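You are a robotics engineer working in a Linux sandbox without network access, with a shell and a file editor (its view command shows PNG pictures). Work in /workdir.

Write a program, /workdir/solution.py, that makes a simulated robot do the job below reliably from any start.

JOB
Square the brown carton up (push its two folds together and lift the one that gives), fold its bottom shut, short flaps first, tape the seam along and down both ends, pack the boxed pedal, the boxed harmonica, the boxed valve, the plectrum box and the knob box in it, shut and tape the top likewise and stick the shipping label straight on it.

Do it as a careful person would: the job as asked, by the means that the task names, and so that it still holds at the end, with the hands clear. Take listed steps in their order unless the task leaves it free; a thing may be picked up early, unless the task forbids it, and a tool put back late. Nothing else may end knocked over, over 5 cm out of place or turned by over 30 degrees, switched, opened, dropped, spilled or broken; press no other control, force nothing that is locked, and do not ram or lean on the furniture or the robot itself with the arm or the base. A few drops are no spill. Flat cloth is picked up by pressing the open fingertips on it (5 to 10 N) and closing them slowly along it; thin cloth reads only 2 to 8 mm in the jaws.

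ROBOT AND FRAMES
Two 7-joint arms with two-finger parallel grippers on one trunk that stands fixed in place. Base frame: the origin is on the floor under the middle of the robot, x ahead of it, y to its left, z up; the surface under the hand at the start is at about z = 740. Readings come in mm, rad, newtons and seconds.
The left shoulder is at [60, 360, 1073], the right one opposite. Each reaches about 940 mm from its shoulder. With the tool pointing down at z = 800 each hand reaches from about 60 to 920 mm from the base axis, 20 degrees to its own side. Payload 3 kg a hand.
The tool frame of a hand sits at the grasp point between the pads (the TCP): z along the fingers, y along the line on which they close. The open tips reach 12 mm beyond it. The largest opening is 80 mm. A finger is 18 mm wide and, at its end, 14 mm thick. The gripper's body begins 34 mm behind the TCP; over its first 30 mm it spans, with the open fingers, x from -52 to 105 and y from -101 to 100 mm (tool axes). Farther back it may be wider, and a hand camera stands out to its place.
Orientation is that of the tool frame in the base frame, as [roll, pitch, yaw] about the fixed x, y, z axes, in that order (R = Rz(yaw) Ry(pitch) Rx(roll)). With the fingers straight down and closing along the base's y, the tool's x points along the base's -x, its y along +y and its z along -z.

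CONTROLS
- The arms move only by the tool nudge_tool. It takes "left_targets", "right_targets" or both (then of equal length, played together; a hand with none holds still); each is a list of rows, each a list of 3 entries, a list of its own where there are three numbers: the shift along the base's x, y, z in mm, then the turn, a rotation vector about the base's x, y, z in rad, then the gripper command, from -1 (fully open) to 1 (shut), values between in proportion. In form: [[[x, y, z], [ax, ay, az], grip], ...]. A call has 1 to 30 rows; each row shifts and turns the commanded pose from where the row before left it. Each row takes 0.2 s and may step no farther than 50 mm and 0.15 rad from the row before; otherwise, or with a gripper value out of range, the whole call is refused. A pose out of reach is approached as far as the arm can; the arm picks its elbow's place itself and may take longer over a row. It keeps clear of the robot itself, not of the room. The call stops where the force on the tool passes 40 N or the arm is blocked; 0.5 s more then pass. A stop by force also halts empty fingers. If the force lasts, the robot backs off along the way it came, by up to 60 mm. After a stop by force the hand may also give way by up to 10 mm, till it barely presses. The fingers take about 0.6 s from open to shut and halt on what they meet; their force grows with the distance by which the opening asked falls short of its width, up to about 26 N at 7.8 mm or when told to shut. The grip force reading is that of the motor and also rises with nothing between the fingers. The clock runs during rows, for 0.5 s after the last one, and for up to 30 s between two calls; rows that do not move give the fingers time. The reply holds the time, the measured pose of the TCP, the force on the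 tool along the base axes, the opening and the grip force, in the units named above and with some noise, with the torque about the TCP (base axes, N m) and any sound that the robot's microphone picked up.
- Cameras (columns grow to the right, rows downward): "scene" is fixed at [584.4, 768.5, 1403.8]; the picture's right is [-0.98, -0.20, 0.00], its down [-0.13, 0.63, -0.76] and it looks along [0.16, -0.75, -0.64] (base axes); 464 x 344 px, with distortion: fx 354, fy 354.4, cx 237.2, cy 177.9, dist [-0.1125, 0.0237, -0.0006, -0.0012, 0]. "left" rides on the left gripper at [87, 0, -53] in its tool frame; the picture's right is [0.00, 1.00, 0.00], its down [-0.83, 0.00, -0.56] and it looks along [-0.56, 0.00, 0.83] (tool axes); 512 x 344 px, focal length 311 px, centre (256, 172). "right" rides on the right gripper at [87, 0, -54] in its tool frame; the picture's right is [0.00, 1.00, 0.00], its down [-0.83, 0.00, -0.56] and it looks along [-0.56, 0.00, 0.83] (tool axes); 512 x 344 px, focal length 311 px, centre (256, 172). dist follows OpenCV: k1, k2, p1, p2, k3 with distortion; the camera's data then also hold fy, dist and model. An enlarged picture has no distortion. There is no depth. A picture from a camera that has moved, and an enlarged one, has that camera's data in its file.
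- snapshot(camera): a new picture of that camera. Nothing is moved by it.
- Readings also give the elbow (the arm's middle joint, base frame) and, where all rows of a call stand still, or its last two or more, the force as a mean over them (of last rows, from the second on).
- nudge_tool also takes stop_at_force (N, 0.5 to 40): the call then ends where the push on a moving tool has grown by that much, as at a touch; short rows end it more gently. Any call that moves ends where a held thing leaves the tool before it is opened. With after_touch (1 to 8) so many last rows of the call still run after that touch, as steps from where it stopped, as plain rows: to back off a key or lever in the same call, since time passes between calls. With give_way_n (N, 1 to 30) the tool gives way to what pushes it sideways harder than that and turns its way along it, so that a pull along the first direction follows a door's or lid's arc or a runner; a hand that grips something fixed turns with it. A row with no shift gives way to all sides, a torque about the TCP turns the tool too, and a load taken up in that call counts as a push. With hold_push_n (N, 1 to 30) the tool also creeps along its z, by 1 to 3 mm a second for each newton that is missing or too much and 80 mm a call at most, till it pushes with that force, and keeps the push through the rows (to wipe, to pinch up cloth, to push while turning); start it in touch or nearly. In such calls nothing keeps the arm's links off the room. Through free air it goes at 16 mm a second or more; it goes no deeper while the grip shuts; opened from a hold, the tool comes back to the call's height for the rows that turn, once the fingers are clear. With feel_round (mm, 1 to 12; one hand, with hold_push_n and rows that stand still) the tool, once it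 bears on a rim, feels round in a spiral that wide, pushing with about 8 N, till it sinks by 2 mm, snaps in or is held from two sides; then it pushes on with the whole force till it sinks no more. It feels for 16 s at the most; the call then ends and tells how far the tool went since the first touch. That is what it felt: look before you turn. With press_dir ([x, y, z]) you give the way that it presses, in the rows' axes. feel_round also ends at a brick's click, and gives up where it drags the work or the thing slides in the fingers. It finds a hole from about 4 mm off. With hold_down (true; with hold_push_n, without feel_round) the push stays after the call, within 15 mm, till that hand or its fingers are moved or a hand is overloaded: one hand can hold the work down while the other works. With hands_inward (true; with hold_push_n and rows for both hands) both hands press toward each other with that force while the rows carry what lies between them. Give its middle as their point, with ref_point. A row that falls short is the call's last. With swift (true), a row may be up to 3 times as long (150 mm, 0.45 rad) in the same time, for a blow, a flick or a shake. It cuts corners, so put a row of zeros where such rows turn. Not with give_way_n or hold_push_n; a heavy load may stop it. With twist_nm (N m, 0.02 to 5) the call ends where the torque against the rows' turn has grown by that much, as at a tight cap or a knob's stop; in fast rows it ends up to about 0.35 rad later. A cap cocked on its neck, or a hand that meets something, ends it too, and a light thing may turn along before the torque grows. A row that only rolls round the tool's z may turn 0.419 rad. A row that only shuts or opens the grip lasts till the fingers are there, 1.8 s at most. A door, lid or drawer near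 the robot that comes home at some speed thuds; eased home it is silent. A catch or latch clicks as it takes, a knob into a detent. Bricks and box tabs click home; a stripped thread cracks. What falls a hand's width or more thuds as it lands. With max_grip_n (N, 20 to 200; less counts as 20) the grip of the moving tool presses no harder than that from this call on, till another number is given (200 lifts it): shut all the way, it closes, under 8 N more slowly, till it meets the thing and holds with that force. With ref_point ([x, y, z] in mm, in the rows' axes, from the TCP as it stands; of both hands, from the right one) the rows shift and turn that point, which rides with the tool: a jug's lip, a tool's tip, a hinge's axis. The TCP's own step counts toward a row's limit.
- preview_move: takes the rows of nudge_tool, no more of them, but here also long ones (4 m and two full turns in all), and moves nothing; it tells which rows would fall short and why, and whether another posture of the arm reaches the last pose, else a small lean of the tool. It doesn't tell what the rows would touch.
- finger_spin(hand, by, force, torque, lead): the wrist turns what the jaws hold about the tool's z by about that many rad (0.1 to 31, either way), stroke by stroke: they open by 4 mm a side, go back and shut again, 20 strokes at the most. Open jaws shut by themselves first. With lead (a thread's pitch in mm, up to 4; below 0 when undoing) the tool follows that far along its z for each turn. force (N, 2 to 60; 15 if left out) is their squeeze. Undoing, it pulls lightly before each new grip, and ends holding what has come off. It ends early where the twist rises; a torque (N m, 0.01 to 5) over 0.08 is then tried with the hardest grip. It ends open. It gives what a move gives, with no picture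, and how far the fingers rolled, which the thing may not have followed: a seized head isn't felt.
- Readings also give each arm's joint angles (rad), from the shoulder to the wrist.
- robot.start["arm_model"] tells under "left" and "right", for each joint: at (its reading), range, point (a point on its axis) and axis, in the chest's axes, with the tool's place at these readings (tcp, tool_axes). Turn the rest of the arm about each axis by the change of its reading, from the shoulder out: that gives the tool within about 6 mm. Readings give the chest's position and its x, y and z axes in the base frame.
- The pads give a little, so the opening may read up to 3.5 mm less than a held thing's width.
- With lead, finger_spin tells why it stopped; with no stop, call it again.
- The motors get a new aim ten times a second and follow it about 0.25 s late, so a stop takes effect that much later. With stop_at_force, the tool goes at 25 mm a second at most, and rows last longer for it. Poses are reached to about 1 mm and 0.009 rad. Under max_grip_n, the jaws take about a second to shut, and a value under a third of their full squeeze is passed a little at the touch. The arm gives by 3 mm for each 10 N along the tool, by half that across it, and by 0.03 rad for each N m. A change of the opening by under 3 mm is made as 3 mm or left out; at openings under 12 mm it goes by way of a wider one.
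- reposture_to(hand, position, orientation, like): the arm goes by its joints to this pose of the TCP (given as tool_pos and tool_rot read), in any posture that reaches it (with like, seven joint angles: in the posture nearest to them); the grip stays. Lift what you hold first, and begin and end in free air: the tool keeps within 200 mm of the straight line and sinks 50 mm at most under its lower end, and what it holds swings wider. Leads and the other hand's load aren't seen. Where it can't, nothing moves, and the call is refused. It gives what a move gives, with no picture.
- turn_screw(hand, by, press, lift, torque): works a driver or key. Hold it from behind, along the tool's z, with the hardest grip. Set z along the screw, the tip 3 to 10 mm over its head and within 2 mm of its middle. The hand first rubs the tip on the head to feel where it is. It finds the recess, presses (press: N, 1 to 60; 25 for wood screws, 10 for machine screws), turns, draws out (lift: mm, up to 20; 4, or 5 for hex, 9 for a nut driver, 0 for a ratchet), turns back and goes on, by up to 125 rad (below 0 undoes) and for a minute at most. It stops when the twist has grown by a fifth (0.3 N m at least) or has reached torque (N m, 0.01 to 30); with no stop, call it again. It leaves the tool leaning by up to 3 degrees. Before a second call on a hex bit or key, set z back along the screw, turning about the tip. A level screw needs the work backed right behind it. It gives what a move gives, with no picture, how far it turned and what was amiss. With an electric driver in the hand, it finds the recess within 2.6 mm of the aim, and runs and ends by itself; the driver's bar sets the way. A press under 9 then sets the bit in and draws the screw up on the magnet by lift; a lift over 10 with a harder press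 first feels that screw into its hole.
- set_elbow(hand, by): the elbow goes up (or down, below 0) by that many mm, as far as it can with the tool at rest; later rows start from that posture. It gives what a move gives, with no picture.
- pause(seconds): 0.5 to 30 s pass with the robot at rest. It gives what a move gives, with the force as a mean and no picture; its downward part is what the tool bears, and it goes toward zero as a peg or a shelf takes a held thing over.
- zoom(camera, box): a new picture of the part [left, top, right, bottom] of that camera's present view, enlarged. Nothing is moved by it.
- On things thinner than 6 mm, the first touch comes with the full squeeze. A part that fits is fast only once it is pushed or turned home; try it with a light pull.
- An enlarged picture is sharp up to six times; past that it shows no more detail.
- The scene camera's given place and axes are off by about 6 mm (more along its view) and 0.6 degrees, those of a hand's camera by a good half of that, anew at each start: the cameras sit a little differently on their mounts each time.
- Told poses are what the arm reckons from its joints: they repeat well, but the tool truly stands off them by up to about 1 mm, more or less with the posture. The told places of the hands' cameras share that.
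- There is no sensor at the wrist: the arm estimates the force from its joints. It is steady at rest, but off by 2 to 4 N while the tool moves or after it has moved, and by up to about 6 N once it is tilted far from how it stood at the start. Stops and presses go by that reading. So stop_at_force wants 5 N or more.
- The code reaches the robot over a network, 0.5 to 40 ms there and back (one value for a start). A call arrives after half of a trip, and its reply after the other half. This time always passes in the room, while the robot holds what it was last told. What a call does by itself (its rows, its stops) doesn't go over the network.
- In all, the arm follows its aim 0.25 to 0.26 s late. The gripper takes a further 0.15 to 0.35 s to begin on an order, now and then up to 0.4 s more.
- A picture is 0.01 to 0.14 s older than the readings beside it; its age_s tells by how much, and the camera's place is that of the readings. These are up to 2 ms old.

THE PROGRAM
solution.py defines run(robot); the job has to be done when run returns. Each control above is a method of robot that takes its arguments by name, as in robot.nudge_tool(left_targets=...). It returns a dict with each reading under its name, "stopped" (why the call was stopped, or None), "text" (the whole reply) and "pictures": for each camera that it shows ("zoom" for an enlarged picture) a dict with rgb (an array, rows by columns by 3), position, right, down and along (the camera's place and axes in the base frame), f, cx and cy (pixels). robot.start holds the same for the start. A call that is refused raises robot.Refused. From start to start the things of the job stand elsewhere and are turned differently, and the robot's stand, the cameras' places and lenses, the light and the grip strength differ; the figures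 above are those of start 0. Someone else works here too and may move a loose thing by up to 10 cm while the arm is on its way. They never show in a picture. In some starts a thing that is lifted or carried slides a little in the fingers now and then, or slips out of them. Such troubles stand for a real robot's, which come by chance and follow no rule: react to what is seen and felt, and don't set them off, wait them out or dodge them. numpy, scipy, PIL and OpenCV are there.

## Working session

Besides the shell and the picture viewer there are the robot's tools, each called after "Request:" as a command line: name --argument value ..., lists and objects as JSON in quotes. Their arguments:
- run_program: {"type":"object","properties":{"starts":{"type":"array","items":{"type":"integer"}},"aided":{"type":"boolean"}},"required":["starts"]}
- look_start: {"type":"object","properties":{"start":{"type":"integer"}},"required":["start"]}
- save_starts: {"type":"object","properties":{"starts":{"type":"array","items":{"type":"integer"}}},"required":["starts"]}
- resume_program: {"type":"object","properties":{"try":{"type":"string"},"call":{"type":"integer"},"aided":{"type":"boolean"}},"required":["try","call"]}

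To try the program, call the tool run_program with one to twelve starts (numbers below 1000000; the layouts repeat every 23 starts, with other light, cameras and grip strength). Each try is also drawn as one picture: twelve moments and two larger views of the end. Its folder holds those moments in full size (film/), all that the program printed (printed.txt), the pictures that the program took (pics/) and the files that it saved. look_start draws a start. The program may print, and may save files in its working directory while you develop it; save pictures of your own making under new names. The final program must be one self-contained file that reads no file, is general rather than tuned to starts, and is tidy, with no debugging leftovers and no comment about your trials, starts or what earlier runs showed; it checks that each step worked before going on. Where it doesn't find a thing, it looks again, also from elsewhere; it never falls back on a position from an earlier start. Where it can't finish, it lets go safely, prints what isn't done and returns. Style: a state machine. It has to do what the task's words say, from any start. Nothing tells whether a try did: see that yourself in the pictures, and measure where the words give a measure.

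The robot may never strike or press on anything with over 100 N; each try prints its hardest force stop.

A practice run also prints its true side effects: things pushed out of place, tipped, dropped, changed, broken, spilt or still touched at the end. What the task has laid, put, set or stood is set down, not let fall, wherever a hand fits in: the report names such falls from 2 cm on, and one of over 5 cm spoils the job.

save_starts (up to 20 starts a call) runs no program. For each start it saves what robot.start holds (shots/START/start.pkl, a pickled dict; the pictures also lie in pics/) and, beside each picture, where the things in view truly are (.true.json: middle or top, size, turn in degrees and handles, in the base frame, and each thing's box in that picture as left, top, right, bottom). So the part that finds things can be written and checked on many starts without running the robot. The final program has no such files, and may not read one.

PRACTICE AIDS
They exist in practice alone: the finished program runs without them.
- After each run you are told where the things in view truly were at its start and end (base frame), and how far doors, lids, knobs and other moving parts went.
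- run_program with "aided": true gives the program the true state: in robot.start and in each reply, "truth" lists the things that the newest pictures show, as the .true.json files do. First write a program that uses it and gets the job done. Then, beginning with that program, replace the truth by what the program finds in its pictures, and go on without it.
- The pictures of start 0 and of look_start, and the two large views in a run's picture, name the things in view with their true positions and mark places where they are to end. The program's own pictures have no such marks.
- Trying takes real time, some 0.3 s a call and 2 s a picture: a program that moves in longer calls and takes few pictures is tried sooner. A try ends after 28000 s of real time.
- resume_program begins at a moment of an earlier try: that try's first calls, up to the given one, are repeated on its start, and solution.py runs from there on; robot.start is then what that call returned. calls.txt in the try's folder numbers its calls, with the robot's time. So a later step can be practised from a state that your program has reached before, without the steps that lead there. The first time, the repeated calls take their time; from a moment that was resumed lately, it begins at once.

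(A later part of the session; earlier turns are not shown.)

```bash
cd /workdir && sed -n 480,1000p src/p5_job.py
```

```text
    def holds_gun(self):
        return self.arms.aim["right"].opening == 0 and 17 < self.arms.pose("right").opening < 30

    def feeder_gap(self, aim):
        """How far the body of the right hand keeps off the feeder and the label that stands out from it."""
        body = aim.at + vec(*itertools.product(range(-20, 21, 10), range(-101, -60, 10), (-34, -50))) @ aim.axes.T
        body = (body - vec(*self.label[:2], TABLE)) @ rot(Z, self.label[2])
        return min((np.abs(body - middle) - half).max(1).min()
                   for middle, half in (((26, 0, 0), (60, 59, 75)), ((0, 0, 0), (57, 38, 75))))

    def grasp_gun(self, grip):
        """Put the fingers round the handle, slide them up against the roll, and shut them."""
        arms, ahead = self.arms, rot(Z, self.gun[2]) @ X
        behind = grip.moved(-9 * ahead)
        arms.move("right", behind.backed(110), replace(behind.backed(60), opening=80), step=30)
        if not self.eyes.gun_lies_at(self.gun):
            raise Setback("the tape gun has been moved")
        if "put the tape gun back" not in self.to_do:
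            self.to_do.append("put the tape gun back")
        arms.move("right", behind.backed(50), wait=3)
        if not arms.move("right", behind, step=5, stop_at_force=8):
            arms.grip("right", 28)
            arms.move("right", Aim(grip.at + 4 * ahead), step=2)
            if 19 < arms.grip("right", 0) < 27:
                return
        arms.grip("right", 50)
        raise Setback("the gun's handle is not between the fingers")

    def release_gun(self, grip):
        arms = self.arms
        arms.move("right", replace(grip, opening=0).moved(25 * Z), step=25)
        arms.move("right", replace(grip, opening=0).moved(-8 * Z), step=3, stop_at_force=8)
        arms.grip("right", 50)
        arms.move("right", grip.backed(40), grip.backed(40).moved(80 * Z), step=15)

    def tidy_gun(self):
        """See that the gun lies at its place, and far enough from the feeder to be taken there."""
        self.arms.park("left")
        self.gun = self.eyes.gun(self.gun)
        goal, wanted = self.gun_place, "tape the top" in self.to_do
        astray = math.dist(self.gun[:2], goal[:2]) > 7 or abs(wrapped(self.gun[2] - goal[2], 360)) > 8
        if not astray and (self.feeder_gap(gun_grip(self.gun)) > 0 or not wanted):
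            self.done("put the tape gun back")
            return self.next_step()
        roll = next((roll for roll in range(0, 25, 4) if self.feeder_gap(gun_grip(self.gun, roll=roll)) > 3), 24)
        self.grasp_gun(gun_grip(self.gun, roll=roll))
        lift = 12 if math.dist(self.gun[:2], goal[:2]) < 60 else 260
        self.arms.move("right", *(replace(gun_grip(pose, roll=roll), opening=0).moved(lift * Z) for pose in (self.gun, goal)),
                       step=15, turn=4)
        self.gun = goal
        self.release_gun(gun_grip(goal, roll=roll))
        return self.tidy_gun

    def gun_at(self, near, up, slope, left=0):
        """The right hand such that the roller is at this point from the carton's top, the gun rising at slope."""
        axes = rot(Z, self.carton.yaw) @ rot(Y, slope - 90) @ frame(Y, x=Z) @ rot(Y, -GUN_SLANT)
        return Aim(self.carton.point(near, left, up + 1.5) - axes @ self.roller, axes, 0)

    def gun_swing(self, grip):
        """Aims from over the gun's place to where it hangs beside the carton, with the roller kept low."""
        ends = grip.moved(60 * Z), self.gun_at(-110, 805 - self.carton.rim, 80, -180)
        rollers = np.linspace(*(aim.at + aim.axes @ self.roller for aim in ends), 6)
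        turns = turning("right", ends[0].axes, ends[1].axes, 5).as_matrix() @ ends[0].axes
        return [Aim(roller - axes @ self.roller, axes, 0) for roller, axes in zip(rollers, turns)]

    def take_gun(self):
        self.see_carton()
        self.arms.park("left")
        self.gun = self.eyes.gun(self.gun)
        grip = gun_grip(self.gun)
        if self.feeder_gap(grip) <= 0 or abs(self.gun[2]) > 35:
            return self.tidy_gun
        self.grasp_gun(grip)
        self.roller = ROLLER
        return self.tape

    def feel(self, aim_at, values, normal, force):
        """Step the roller through the values until it pushes with this force, or pries the jaws; returns that value."""
        arms = self.arms
        arms.move("right", aim_at(values[0]), step=4)
        arms.settle("right")
        rest, opening = arms.force("right"), arms.pose("right").opening
        for value in values[1:]:
            arms.move("right", aim_at(value), wait=2)
            if (arms.force("right") - rest) @ normal >= force or arms.pose("right").opening > opening + 0.3:
                return value
        raise Setback("the roller does not meet the carton")

    def tape(self):
        """Hold the long flaps shut with the left hand; roll the tape up the far end, along the seam and down the near end."""
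        arms, carton, gun = self.arms, self.carton, self.gun_at
        arms.move("left", Aim(carton.point(60, 0, 125), pointing(-carton.near, 12, carton.near), 60),
                  Aim(carton.point(60, 0, 72)))
        arms.move("left", Aim(carton.point(60, 0, 17)), Aim(carton.point(60, 0, 9)), step=4)
        arms.hold_down("left", 24)
        if arms.pose("left").at[2] > carton.rim + 18.5:
            raise Setback("the long flaps do not come down level")

        arms.move("right", *self.gun_swing(gun_grip(self.gun)), gun(-145, -74, 80, -130), gun(-145, -74, 80), step=25)
        far = self.feel(lambda near: gun(near, -74, 80), [-135, *np.arange(-126, -100, 2)], -carton.near, 7)
        arms.move("right", gun(far + 2, -74, 80), gun(far + 5, -4, 80), step=6)
        arms.move("right", gun(far - 8, 6, 82), gun(-118, 22, 90), gun(-103, 26, 90), step=4)
        top = self.feel(lambda up: gun(-103, up, 90), [22, *np.arange(19, 0, -1.5)], Z, 7)
        self.roller = self.roller - (top - 8.8) * vec(cosd(GUN_SLANT), 0, -sind(GUN_SLANT))
        arms.move("right", gun(-50, 8.5, 85), step=5)

        arms.lift_off("left")
        arms.move("left", Aim(carton.point(60, 130, 80)), Aim(carton.point(-20, 130, 70), pointing(-carton.left, 38, carton.left), 0),
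                  Aim(carton.point(-20, 64, 35)), Aim(carton.point(-20, 62, 19)), step=30)
        arms.hold_down("left", 22, press_dir=[0, 0, -1])
        arms.move("right", gun(30, 7.5, 55), gun(90, 3.5, 27), gun(106, 3.5, 25), step=6)
        corner = [gun(113.5 + 19 * sind(angle), 15 * cosd(angle), 25) for angle in (0, 30, 60, 90)]
        arms.move("right", gun(108, 13, 25), *corner, gun(134, -8, 13), step=4)
        near = self.feel(lambda near: gun(near, -8, 13), [131, *np.arange(128, 108, -1)], carton.near, 6.5)
        arms.move("right", gun(near - 1, -8, 13), gun(near - 2, -74, 13), step=5)

        arms.heard = ""
        arms.move("right", gun(near + 6, -74, 15), gun(near + 10, -74, 40), gun(near + 25, -74, 48), gun(205, -72, 48), step=5, turn=3)
        for pull in range(220, 290, 15):
            arms.move("right", gun(pull, -72, 48), step=5)
            if "snap" in arms.heard:
                break
        arms.lift_off("left")
        arms.park("left")
        arms.move("right", gun(190, 45, 55))
        self.carton = replace(carton, flaps=SHUT)
        return self.return_gun

    def return_gun(self):
        arms = self.arms
        grip = gun_grip(self.gun)
        grip = grip.moved(grip.axes @ (ROLLER - self.roller))
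        now = arms.aim["right"]
        if now.axes[2, 2] > -0.7:
            roller = now.at + now.axes @ self.roller - self.carton.point(0, 0, 0)
            if roller @ self.carton.left > -125:
                up = max(roller[2], 45 if self.carton.shut else 85)
                arms.move("right", now.moved((up - roller[2]) * Z), self.gun_at(-40, up, 80, -180))
            arms.move("right", *self.gun_swing(grip)[::-1], step=25)
        arms.settle("right")
        self.release_gun(grip)
        arms.park("right")
        return self.check_tape

    def check_tape(self):
        if min(self.see_carton(flaps=SHUT).flaps[2:]) > 75:
            self.carton = replace(self.carton, flaps=SHUT)
            seam, *tails = self.eyes.tape_cover(self.carton)
            if seam > 0.9 and min(tails) > 0.65:
                self.done(f"tape the {self.end}")
        return self.tidy_gun

    # ------------------------------------------------------------------------ packing

    def holds(self, block):
        """Whether a block lies within the carton's walls."""
        offset = block.centre - self.carton.point(0, 0, 0)
        return abs(offset @ self.carton.near) < 105 and abs(offset @ self.carton.left) < 70 and offset[2] < 0

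    def pick(self):
        """Find the next item; take it, unless it is in the carton already."""
        arms = self.arms
        item = next((item for item in GOODS if item not in self.packed), None)
        if not item:
            return self.spread_long
        carton = self.see_carton()
        block = self.eyes.goods(item, self.places + [vec(*self.board[:2], 770), carton.point(0, 0, -50)])
        if self.holds(block):
            return self.count_in(item, block)
        block = block.resting_on([BOARD_LEVEL if self.off_board(block.centre) < 0 else TABLE])
        grip, width = goods_grip(block, 2 if item is VALVE else -3, vec(self.edge + 222, self.left_end + 10, BENCH_LEVEL),
                                 carton.blocks()[2].corners().max(0))
        self.places = [block.centre]
        arms.move("left", replace(grip, opening=80).backed(120), replace(grip, opening=80).backed(45), step=30)
        if not self.eyes.lies_at(item, block):
            raise Setback(f"the {item.name} has been moved")
        arms.move("left", grip.backed(25), wait=4)
        arms.move("left", grip, step=5, stop_at_force=8)
        if math.dist(arms.pose("left").at, grip.at) > 5 or not -5 < arms.grip("left", 0) - width < 10:
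            arms.grip("left", grip.opening)
            raise Setback(f"the {item.name} is not between the fingers")
        self.held = item, block, grip, width
        return self.stow

    def count_in(self, item, block):
        self.packed[item] = block.resting_on([FLOOR_LEVEL, *(under.top() for under in self.packed.values())])
        self.places = []
        self.done(f"pack the {item.name}")
        return self.pick

    def planned_place(self, item):
        """Where (near, left) an item belongs in the stack."""
        middle = (self.packed[PEDAL].centre - self.carton.point(0, 0, 0)) @ self.carton.near if self.packed else -3
        return np.clip(middle, -9, 6) + PACKING[item][0], PACKING[item][1]

    def resting_place(self, item, size):
        """Where (near, left) a block can lie safely on those before it, the height of its bed, and that under the fingers."""
        carton = self.carton

        def heights(near, left, half_near, half_left):
            grid = vec(*itertools.product(np.linspace(-half_near, half_near, 13), np.linspace(-half_left, half_left, 13)))
            spots = carton.point(near, left, 0) + grid @ vec(carton.near, carton.left)
            levels = [np.where(block.hides(spots * vec(1, 1, 0), spots + 100 * Z), block.top(), 0)
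                      for block in self.packed.values()]
            return grid.astype(np.float32), np.max(levels + [np.full(len(grid), FLOOR_LEVEL)], axis=0)

        def cost(place):
            grid, levels = heights(*place, size[0] / 2 + 4, size[1] / 2)
            margin = cv2.pointPolygonTest(cv2.convexHull(grid[levels > levels.max() - 6]), (0, 0), True)
            top = levels.max() + size[2]
            swept = abs(place[0]) + size[0] / 2 - np.interp(top, (783, 809, 833), (55, 38, 31))
            return math.dist(place, wanted) + 3 * max(0, 7 - margin) + 4 * max(0, top - PACKING[item][2]) + 5 * max(0, swept)

        wanted = self.planned_place(item)
        place = min(itertools.product(range(-24, 25), range(wanted[1] - 4, wanted[1] + 5, 4)), key=cost)
        return place, heights(*place, size[0] / 2, size[1] / 2)[1].max(), heights(*place, size[0] / 2 + 20, 12)[1].max()

    def stow(self):
        """Lower the held item onto its place, with the hand's body kept in the middle of the carton."""
        arms, carton = self.arms, self.carton
        item, block, grip, width = self.held
        size = width, block.size[0] + block.size[1] - width, block.size[2]
        (near, left), bed, beside = self.resting_place(item, size)
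        hang = grip.at[2] - block.corners()[:, 2].min()

        def inside(near, z):
            roll = np.interp(near, (-18, -6, 8, 16), (-12, 0, 0, 7))
            return Aim(carton.point(near, left, z - carton.rim), rot(carton.left, roll) @ pointing(carton.left, 18, carton.left))

        self.places = [carton.point(0, 0, -50), block.centre]
        arms.shift("left", 30 * Z, step=10)
        arms.move("left", Aim(vec(min(grip.at[0], 750), grip.at[1], 955)), leaned("left", inside(0, 955)), inside(near, 875),
                  step=25)
        arms.move("left", inside(near, max(bed + hang, beside + 16, 777) + 14), step=10)
        arms.touch_down("left", inside(near, 775))
        if item is VALVE and beside > bed + 10:     # slide it onto the pedal, with the harmonica before it
            near = np.clip(self.planned_place(item)[0], near - 12, near)
            arms.move("left", inside(near, arms.aim["left"].at[2] + 3), step=2)
            arms.touch_down("left", inside(near, 775))
        if arms.pose("left").opening < 15:
            raise Dropped(f"the {item.name} has left the fingers")
        set_down = abs(arms.pose("left").at[2] - hang - bed) < 7
        arms.grip("left", arms.pose("left").opening + 10)
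        self.held = None
        arms.move("left", inside(near, 875), step=10)
        arms.move("left", leaned("left", inside(0, 955)))
        block = Block(carton.point(near, left, (bed if set_down else FLOOR_LEVEL) + size[2] / 2 - carton.rim),
                      rot(Z, carton.yaw), size)
        with contextlib.suppress(Setback):      # others may hide it
            block = self.eyes.goods(item, [block.centre])
        return self.count_in(item, block) if self.holds(block) else self.pick

    def put_back(self):
        arms, (_, block, grip, _) = self.arms, self.held
        holding = replace(grip, opening=0)
        arms.move("left", Aim(vec(*arms.aim["left"].at[:2], 960)), Aim(vec(min(grip.at[0], 750), grip.at[1], 960)),
                  holding.moved(25 * Z), step=25)
        arms.move("left", holding.moved(-5 * Z), step=3, stop_at_force=6)
        arms.grip("left", grip.opening)
        self.held, self.places = None, [block.centre]
        arms.move("left", grip.backed(120))
        return self.spread_long

    # ------------------------------------------------------------------------ label

    def take_label(self):
        arms = self.arms
        self.see_carton()
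        arms.park("left")
        self.label = self.eyes.label(self.label, 300)
        forward = rot(Z, self.label[2]) @ X
        grip = label_grip(vec(*self.label[:2], LABEL_LEVEL + 14) - 33 * forward, forward, 45)
        arms.move("right", replace(grip, opening=66).moved(90 * Z - 50 * forward), grip.moved(-50 * forward))
        arms.move("right", grip, step=10)
        arms.grip("right", 0)
        arms.move("right", grip.moved(20 * Z - 5 * forward), grip.moved(60 * Z - 10 * forward), grip.moved(130 * Z - 20 * forward), step=6)
        self.eyes.snap("right")
        return self.stick_label

    def stick_label(self):
        """Lay the label down from its far end on, press it, and draw the fingers off its near end."""
        arms, carton = self.arms, self.carton

        def laying(near, up, pitch):
            return label_grip(carton.point(near + 4.5, LABEL_ASIDE, up + 1.75), -carton.near, pitch)

        arms.reposture("right", laying(45, 1010 - carton.rim, 50).moved(-150 * carton.left), vec(0, 0.3, 0.5, 2, -1.4, 0.7, 0.2))
        arms.move("right", laying(45, 135, 45), step=25)
        arms.move("right", laying(5, 92, 35), step=10, wait=3)
        arms.move("right", laying(5, 68, 35), laying(14, 56, 40), laying(24, 38, 47), laying(27, 16, 59), step=4, wait=4)
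        arms.move("right", replace(laying(27, 19, 59), opening=14), wait=4)
        arms.move("right", laying(55, 38, 55), step=4)
        arms.move("right", laying(100, 90, 55), step=8)
        arms.park()
        return self.press_label

    def press_label(self):
        arms, carton = self.arms, self.carton
        self.label = self.eyes.stuck_label(carton)
        turn = rot(Z, self.label[2])
        spots = [Aim(placed(vec(along, across, carton.rim + 14), self.label), turn @ pointing(-Y, 8, Y), 0)
                 for along in (44, 0, -44) for across in (20, -20)]
        arms.move("left", spots[0].moved(80 * Z))
        arms.move("left", *(spot.moved(lift * Z) for spot in spots for lift in (12, -3, -3, 12)), step=5)
        self.label = self.eyes.stuck_label(carton)
        if abs(wrapped(self.label[2] - carton.yaw, 180)) < 6:
            self.done("stick the label on")
            return self.next_step()
        return None


def run(robot):
    Job(robot).run()
```

```bash
cd /workdir && cat src/p2_vision.py && sed -n 1,260p src/p4_things.py
```

```text
# ---------------------------------------------------------------------------- pictures

class View:
    """A hand camera's picture. mount corrects the camera's told place (mm) and axes (degrees)."""

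    def __init__(self, picture, mount):
        self.picture = picture
        self.remount(mount)
        self.log = np.log(picture["rgb"].astype(np.float32) + 10)
        red, green, blue = cv2.split(self.log)
        self.channels = cv2.merge([(red + green + blue) / 3, 2 * (red - green), 2 * (green - blue)])
        self.clear = np.zeros(red.shape, np.float32)       # what the open fingers leave free
        self.clear[3:-3, 3:-3] = 1
        self.clear[int(picture["cy"]) + 90:, np.abs(np.arange(red.shape[1]) - picture["cx"]) > 108] = 0
        self.slopes = {}

    def remount(self, mount):
        told = np.array([self.picture[axis] for axis in ("right", "down", "along")])
        self.eye = self.picture["position"] + mount[:3] @ told
        self.axes = Rotation.from_rotvec(mount[3:], degrees=True).as_matrix() @ told
        self.centre = vec(self.picture["cx"], self.picture["cy"]) - 0.5

    def project(self, points):
        ahead = (points - self.eye) @ self.axes.T
        return ahead[..., :2] / np.maximum(ahead[..., 2:], 1) * self.picture["f"] + self.centre

    def on_level(self, pixels, z):
        """Where the rays through these pixels meet the height z."""
        rays = (pixels - self.centre) / self.picture["f"] @ self.axes[:2] + self.axes[2]
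        return self.eye + rays * (z - self.eye[2]) / rays[..., 2:]

    def sample(self, image, pixels):
        flat = pixels.reshape(-1, 2).astype(np.float32)
        grid = np.pad(flat, ((0, -len(flat) % 256), (0, 0))).reshape(-1, 256, 2)
        values = cv2.remap(image, grid, None, cv2.INTER_LINEAR).reshape(grid.size // 2, -1)
        return values[:len(flat)].reshape(pixels.shape[:-1] + image.shape[2:])

    def shows(self, pixels):
        return self.sample(self.clear, pixels) > 0.9

    def contrast(self, strokes, blur, samples=8):
        """How strong an edge runs along each stroke (a pair of pixels)."""
        if blur not in self.slopes:
            smooth = cv2.GaussianBlur(self.channels, (0, 0), blur)
            self.slopes[blur] = [slope * self.clear[..., None] * blur for slope in np.gradient(smooth, axis=(1, 0))]
        start, end = strokes[..., :1, :], strokes[..., 1:, :]
        pixels = start + (end - start) * ((np.arange(samples) + 0.5) / samples)[:, None]
        across = normals(strokes)
        step = sum(self.sample(slope, pixels).mean(-2) * across[..., i:i + 1]
                   for i, slope in enumerate(self.slopes[blur]))
        return np.linalg.norm(step, axis=-1)


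def normals(strokes):
    along = strokes[..., 1, :] - strokes[..., 0, :]
    return unit(np.stack([-along[..., 1], along[..., 0]], -1) + 1e-9)


def cut_up(edges, length):
    """Edges (pairs of points) cut into pieces of about this length."""
    pieces = []
    for start, end in edges:
        marks = np.linspace(start, end, max(1, round(math.dist(start, end) / length)) + 1)
        pieces += zip(marks, marks[1:])
    return np.array(pieces).reshape(-1, 2, 3)


def search(view, pieces, guess, reach, turn, step=3.0, tries=6):
    """Score and pose (x, y, yaw), within reach and turn of the guess, at which the pieces lie best on edges."""
    radius = np.linalg.norm(pieces[..., :2], axis=-1).max()
    scale = view.picture["f"] / np.linalg.norm(placed(pieces.mean((0, 1)), guess) - view.eye)
    blur = round(max(1.0, 0.5 * step * scale), 1)
    offsets = np.arange(-round(reach / step), round(reach / step) + 1) * step
    shifts = np.array([(guess[0] + x, guess[1] + y, 0) for x in offsets for y in offsets])
    found = []
    for yaw in guess[2] + np.linspace(-turn, turn, 2 * math.ceil(math.radians(turn) * radius / step / 1.4) + 1):
        strokes = view.project(placed(pieces, (0, 0, yaw)) + shifts[:, None, None])
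        scores = np.log(view.contrast(strokes, blur, 3 if step > 3 else 6) + 0.008).mean(-1)
        for _ in range(2):
            best = scores.argmax()
            found.append((scores[best], vec(*shifts[best, :2], yaw)))
            scores[np.linalg.norm(shifts - shifts[best], axis=1) < 3 * step] = -np.inf
    found.sort(key=lambda entry: -entry[0])
    if step <= 1.5:
        return found[0]
    finer = math.degrees(1.5 * step / radius)
    return max((search(view, pieces, pose, step, finer, step / 2, 1) for _, pose in found[:tries]),
               key=lambda entry: entry[0])


def adjust(views, strokes_at, start, spread, reaches=(3, 2, 1.5)):
    """Fit parameters so that strokes_at(parameters), one array for each view, lie on the pictures' edges.

    spread is how far each parameter may be expected to be from start. Returns the parameters and the
    share of the strokes that found an edge.
    """
    values = start
    for reach in reaches:
        shifts = np.linspace(-reach, reach, int(8 * reach) + 1)
        strokes = strokes_at(values)
        strength = np.hstack([view.contrast(own + shifts[:, None, None, None] * normals(own)[:, None], 0.9)
                              for view, own in zip(views, strokes)])
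        shown = np.hstack([view.shows(own).all(-1) for view, own in zip(views, strokes)])
        peak = strength.argmax(0)
        found = shown & (peak > 0) & (peak < len(shifts) - 1) & (strength.max(0) > 0.012)
        across = normals(np.vstack(strokes))
        edge = np.vstack(strokes).mean(1) + shifts[peak, None] * across
        weight = found * np.sqrt(np.minimum(strength.max(0) / 0.06, 1))

        def misses(trial):
            return ((np.vstack(strokes_at(trial)).mean(1) - edge) * across).sum(1)

        values = least_squares(lambda trial: np.r_[weight * misses(trial), 0.3 * (trial - start) / spread],
                               values, loss="soft_l1", f_scale=0.4, x_scale=spread).x
    return values, (found & (np.abs(misses(values)) < 1)).sum() / max(shown.sum(), len(shown) / 2)


# ---------------------------------------------------------------------------- the things of the job

def rectangle(half_x, half_y, z, length):
    corners = [(half_x, half_y, z), (-half_x, half_y, z), (-half_x, -half_y, z), (half_x, -half_y, z)]
    return cut_up(zip(corners, corners[1:] + corners[:1]), length)


def circle(x, y, z, radius, count):
    points = [(x + radius * cosd(angle), y + radius * sind(angle), z) for angle in np.linspace(0, 360, count + 1)]
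    return np.array(list(zip(points, points[1:])))


def flat_outline(length):
    """Edges and slots of the flat carton about its middle; its folds lie to the left and right."""
    def point(x, y):
        return x, y, np.interp(y, (35, 185), (752.5, 747.3))

    edges = [(point(-47, 185.3), point(47, 185.3)), (point(-50, -185.7), point(50, -185.7))]
    for sign in (1, -1):
        for hinge, tip, right, left in ((50.5, 126.7, -182.4, 32.8), (47, 122.8, 37.2, 182)):
            edges.append((point(sign * tip, right), point(sign * tip, left)))
            edges += [(point(sign * (hinge + 4), y), point(sign * (tip - 2), y)) for y in (right, left)]
    return cut_up(edges, length)


# The tape gun lies on its side; its frame has the roll's hub in the origin and the roller ahead.
GUN_OUTLINE = np.vstack([circle(0, 0, 794, 36.5, 16), circle(0, 0, 794, 54.8, 20),
                         cut_up([((-182, y, 781), (-70, y, 781)) for y in (-16, -37.5)], 20),
                         [((-187.5, -20, 781), (-187.5, -34, 781))]])
GUN_GRIP = vec(-69, -26.7, 770)        # with a finger against the roll, which keeps the gun from twisting
GUN_SLANT = 17.4                        # of the fingers on the handle, so that its tail rests on the hand
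ROLLER = vec(-167.9, -33.3, 53.3)       # middle of the gun's roller, in the frame of the tool that holds it
BOARD_LEVEL = 746.0
FLOOR_LEVEL = 743.5                     # in the middle of the upright carton
BENCH_LEVEL = 880.0                     # of the benches at both ends of the table
LABEL_LEVEL = 815.0
LABEL_ASIDE = 36.0                      # of the stuck label's middle from the seam
SHUT = (90, 90, 90, 90)                 # angles of the flaps under the tape
AJAR = (90, 90, 45, 45)                 # and as they spring back without it
CORNERS = np.array(list(itertools.product((-0.5, 0.5), repeat=3)))

# Logarithms of red / green and green / blue, less those of the carton.
COLOURS = {"card": (0.03, 0.05), "pale": (-0.2, -0.28), "red": (0.72, -0.19), "teal": (-0.72, -0.3),
           "yellow": (-0.03, 0.85), "orange": (0.36, 0.6), "blue": (-0.52, -0.78)}


@dataclass(frozen=True)
class Goods:
    name: str
    size: tuple
    colour: str


GOODS = PEDAL, HARMONICA, VALVE, PLECTRUMS, KNOBS = (
    Goods("boxed pedal", (100, 50, 36), "teal"), Goods("boxed harmonica", (105, 30, 22), "red"),
    Goods("boxed valve", (72, 26, 26), "yellow"), Goods("plectrum box", (42, 36, 20), "orange"),
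    Goods("knob box", (42, 40, 24), "blue"))

# The goods are stacked in the middle, where the hand fits in and no flap sweeps. For each: how far it lies
# toward the near end from the pedal, how far to the left of the seam, and how high it may reach.
PACKING = {PEDAL: (0, 10, 790), HARMONICA: (-14, 10, 812), VALVE: (13, 10, 816),
           PLECTRUMS: (1, -12, 838), KNOBS: (1, 33, 838)}


@dataclass(frozen=True)
class Block:
    centre: np.ndarray
    axes: np.ndarray
    size: tuple

    def corners(self):
        return self.centre + CORNERS * self.size @ self.axes.T

    def pieces(self):
        return self.centre + block_outline(self.size) @ self.axes.T

    def top(self):
        return self.corners()[:, 2].max()

    def resting_on(self, levels):
        """The block laid flat on the nearest of the levels, if it all but lies there."""
        z = min((level + self.size[2] / 2 for level in levels), key=lambda z: abs(z - self.centre[2] - 2))
        if abs(z - self.centre[2] - 2) > 15 or self.axes[2, 2] < cosd(12):
            return self
        return Block(vec(*self.centre[:2], z), frame(Z, x=self.axes[:, 0]), self.size)

    def hides(self, points, eye):
        start, ray = (points - self.centre) @ self.axes, (eye - points) @ self.axes + 1e-9
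        half = vec(*self.size) / 2 - 0.3
        enter, leave = np.sort([(-half - start) / ray, (half - start) / ray], axis=0)
        return np.maximum(enter.max(1), 0) < np.minimum(leave.min(1), 1)


@functools.cache
def block_outline(size):
    edges = [(a * size, b * size) for a, b in itertools.combinations(CORNERS, 2) if np.sum(a != b) == 1]
    return cut_up([(a + (b - a) * 0.04, b + (a - b) * 0.04) for a, b in edges if math.dist(a, b) > 10], max(size) / 4)


def in_sight(pieces, blocks, eye):
    return ~np.any([block.hides(pieces.mean(1), eye) for block in blocks], axis=0)


@dataclass(frozen=True)
class Carton:
    """The opened carton. Its stance is "lying" (open toward the robot), "bottom up" or "upright".

    flaps are the angles of the near, far, left and right upper flap: 0 upright, 90 shut, below 0 spread.
    skew is what the corners lack of a right angle.
    """
    x: float
    y: float
    yaw: float
    stance: str
    flaps: tuple = (0, 0, 0, 0)
    skew: float = 0

    @property
    def near(self):
        return rot(Z, self.yaw) @ -X

    @property
    def left(self):
        return rot(Z, self.yaw) @ Y

    @property
    def shut(self):
        return self.flaps == SHUT

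    @property
    def rim(self):
        return TABLE + (103 if self.stance == "upright" else 177)

    def point(self, near, left, up):
        """A point given from the middle of the rim."""
        return vec(self.x, self.y, self.rim + up) + near * self.near + left * self.left

    def on_flap(self, outward, angle, radius, proud):
        """The point radius from the hinge of the flap on the outward side and proud of its middle plane."""
        half, height = (111.75, -4) if abs(outward @ self.near) > 0.7 else (76.7, 0)
        return (self.point(0, 0, height) + outward * (half - radius * sind(angle) + proud * cosd(angle))
                + Z * (radius * cosd(angle) + proud * sind(angle)))

    def blocks(self):
        """The four upper flaps, the walls, the lower flaps and, on a shut carton, the tape."""
        axes, middle = rot(Z, self.yaw), self.point(0, 0, -50.5)
        if self.stance == "lying":
            axes, middle[2] = axes @ np.column_stack([-Y, Z, -X]), TABLE + 1.75 + 76.75 * cosd(self.skew)
        across, up = axes @ vec(sind(self.skew), cosd(self.skew), 0), axes[:, 2]
        sides = [(sign * 111.75 * axes[:, 0], across, 150, 47) for sign in (-1, 1)]
        sides += [(sign * 76.75 * across, axes[:, 0], 220, 50.5) for sign in (1, -1)]
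        upper, walls, lower = [], [], []
        for (offset, along, width, half), angle in zip(sides, self.flaps):
            outward = unit(offset - along * (offset @ along))
            walls.append(Block(middle + offset, np.column_stack([along, up, outward]), (width, 2 * half, 3.5)))
            for flaps, end, fold in ((upper, up, angle), (lower, -up, 90 if self.stance == "upright" else 0)):
                away = end * cosd(fold) - outward * sind(fold)
                flaps.append(Block(middle + offset + half * end + 38.3 * away,
                                   np.column_stack([along, away, np.cross(along, away)]), (width - 6, 75, 3.5)))
        tape = [Block(self.point(0, 0, -29), axes, (228, 48, 63))] if self.shut else []
        return upper + walls + lower + tape


# ---------------------------------------------------------------------------- finding them

def camera_aim(hand, target, distance, tilt, bearing, turn):
    """The aim that puts the camera at distance from target, tilted from above toward bearing.

    A bearing of 0 is the robot's side and 90 its left; turn is that of the hand about the vertical.
    """
    mounted = np.column_stack([Y, vec(-0.826, 0, -0.5636), vec(-0.5636, 0, 0.826)])
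    homeward = unit((shoulder(hand) - target) * vec(1, 1, 0))
    for give in np.arange(0, 1.5, 0.03):
        back = unit(vec(-cosd(bearing) * sind(tilt), sind(bearing) * sind(tilt), cosd(tilt)) + give * homeward)
        camera = frame(-back, x=np.cross(rot(Z, turn) @ X, -back))
        axes = Rotation.from_matrix(camera @ mounted.T).as_matrix()
        aim = Aim(target + distance * back - axes @ vec(87, 0, -53.5), axes, 80)
        if in_reach(hand, aim):
            break
    return aim


def hull_of(pixels):
    return cv2.convexHull(pixels.astype(np.float32))


def overlap(hull, pixels):
    """Shared area of a hull and that of the pixels, as a share of the area that they cover."""
    other = hull_of(pixels)
    shared = cv2.intersectConvexConvex(hull, other)[0]
    return shared / (cv2.contourArea(hull) + cv2.contourArea(other) - shared)


class Eyes:
    """Finds the things of the job with the hands' cameras."""

    def __init__(self, arms):
        self.arms = arms
        self.mount = {hand: np.zeros(6) for hand in SIDE}
        self.brown = {}

    def snap(self, hand):
        self.arms.settle(hand)
        return View(self.arms.robot.snapshot(camera=hand)["pictures"][hand], self.mount[hand])

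    def look(self, hand, target, distance, tilt, bearing, turn):
        aim, now = camera_aim(hand, target, distance, tilt, bearing, turn), self.arms.aim[hand]
        rise = aim.at[2] - now.at[2]
        corner = leaned(hand, now.moved(rise * Z) if rise > 0 else aim.moved(-rise * Z))
        self.arms.move(hand, *([corner] if min(aim.at[2], now.at[2]) < 1030 else []), aim)
        return self.snap(hand)

    def fit(self, views, pieces, pose):
        """Pose (x, y, yaw) and support of an outline that lies about at pose."""
        return adjust(views, lambda trial: [view.project(placed(pieces, trial)) for view in views], pose, vec(4, 4, 2))

    def patches(self, hand, view, colour):
        """Hulls of the patches of one colour."""
        tint = cv2.GaussianBlur(view.channels, (0, 0), 0.8)[..., 1:] / 2 - self.brown[hand]
        nearest = np.linalg.norm(tint[:, :, None] - vec(*COLOURS.values()), axis=-1).argmin(-1)
        mask = ((nearest == list(COLOURS).index(colour)) & (view.channels[..., 0] > 3.2)).astype(np.uint8)
        thin = 3 if colour == "orange" else 2       # red beside yellow blurs into a line of orange
        square = np.ones((thin, thin), np.uint8)
        mask = cv2.dilate(cv2.erode(mask, square, anchor=(0, 0)), square, anchor=(thin - 1, thin - 1))
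        count, labels = cv2.connectedComponents(cv2.dilate(mask, np.ones((3, 3), np.uint8)))
        found = [np.argwhere((labels == label) & (mask > 0))[:, ::-1] for label in range(1, count)]
        return [hull_of(pixels) for pixels in found if len(pixels) > 60]

    def flat(self, guess):
        """Pose of the flat carton, looked for around the guess and then to either side of it."""
        for aside in (0, 150, -150):
            view = self.look("left", vec(guess[0], guess[1] + aside, TABLE), 470, 8, 0, -180)
            _, pose = search(view, flat_outline(70), vec(guess[0], guess[1] + aside, 0), 140, 35, 5, 12)
            pose, support = self.fit([view], flat_outline(35), pose)
            if support > 0.5:
                return pose
        raise Setback("the flat carton is not to be seen")

    def calibrate(self, hand, flat):
        """Learn how a camera sits, and how it sees brown, from three sides of the flat carton."""
        side, middle, pieces = SIDE[hand], vec(flat[0], flat[1], 750), flat_outline(35)
        self.mount[hand] = np.zeros(6)
        views = [self.look(hand, middle - 25 * X, 380, 0, 0, -180 * side),
                 self.look(hand, middle, 420, 25, 70 * side, -90 * side),
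                 self.look(hand, middle, 380, 32, 0, 0)]
        corners, seen = rectangle(110, 170, 750, 400)[:, 0], []
        for view in views:
            pose = search(view, pieces, flat, 15, 2)[1]

            def strokes(mount):
                view.remount(mount)
                return [view.project(placed(pieces, pose))]

            mount, support = adjust([view], strokes, np.zeros(6), vec(4, 4, 6, 0.4, 0.4, 0.4), (4, 3, 2, 1.5))
            if support < 0.6:
                raise Setback(f"the {hand} camera does not see the flat carton where it was")
            view.remount(mount)
            seen.append(view.project(placed(corners, pose)))

        def misses(values):
```

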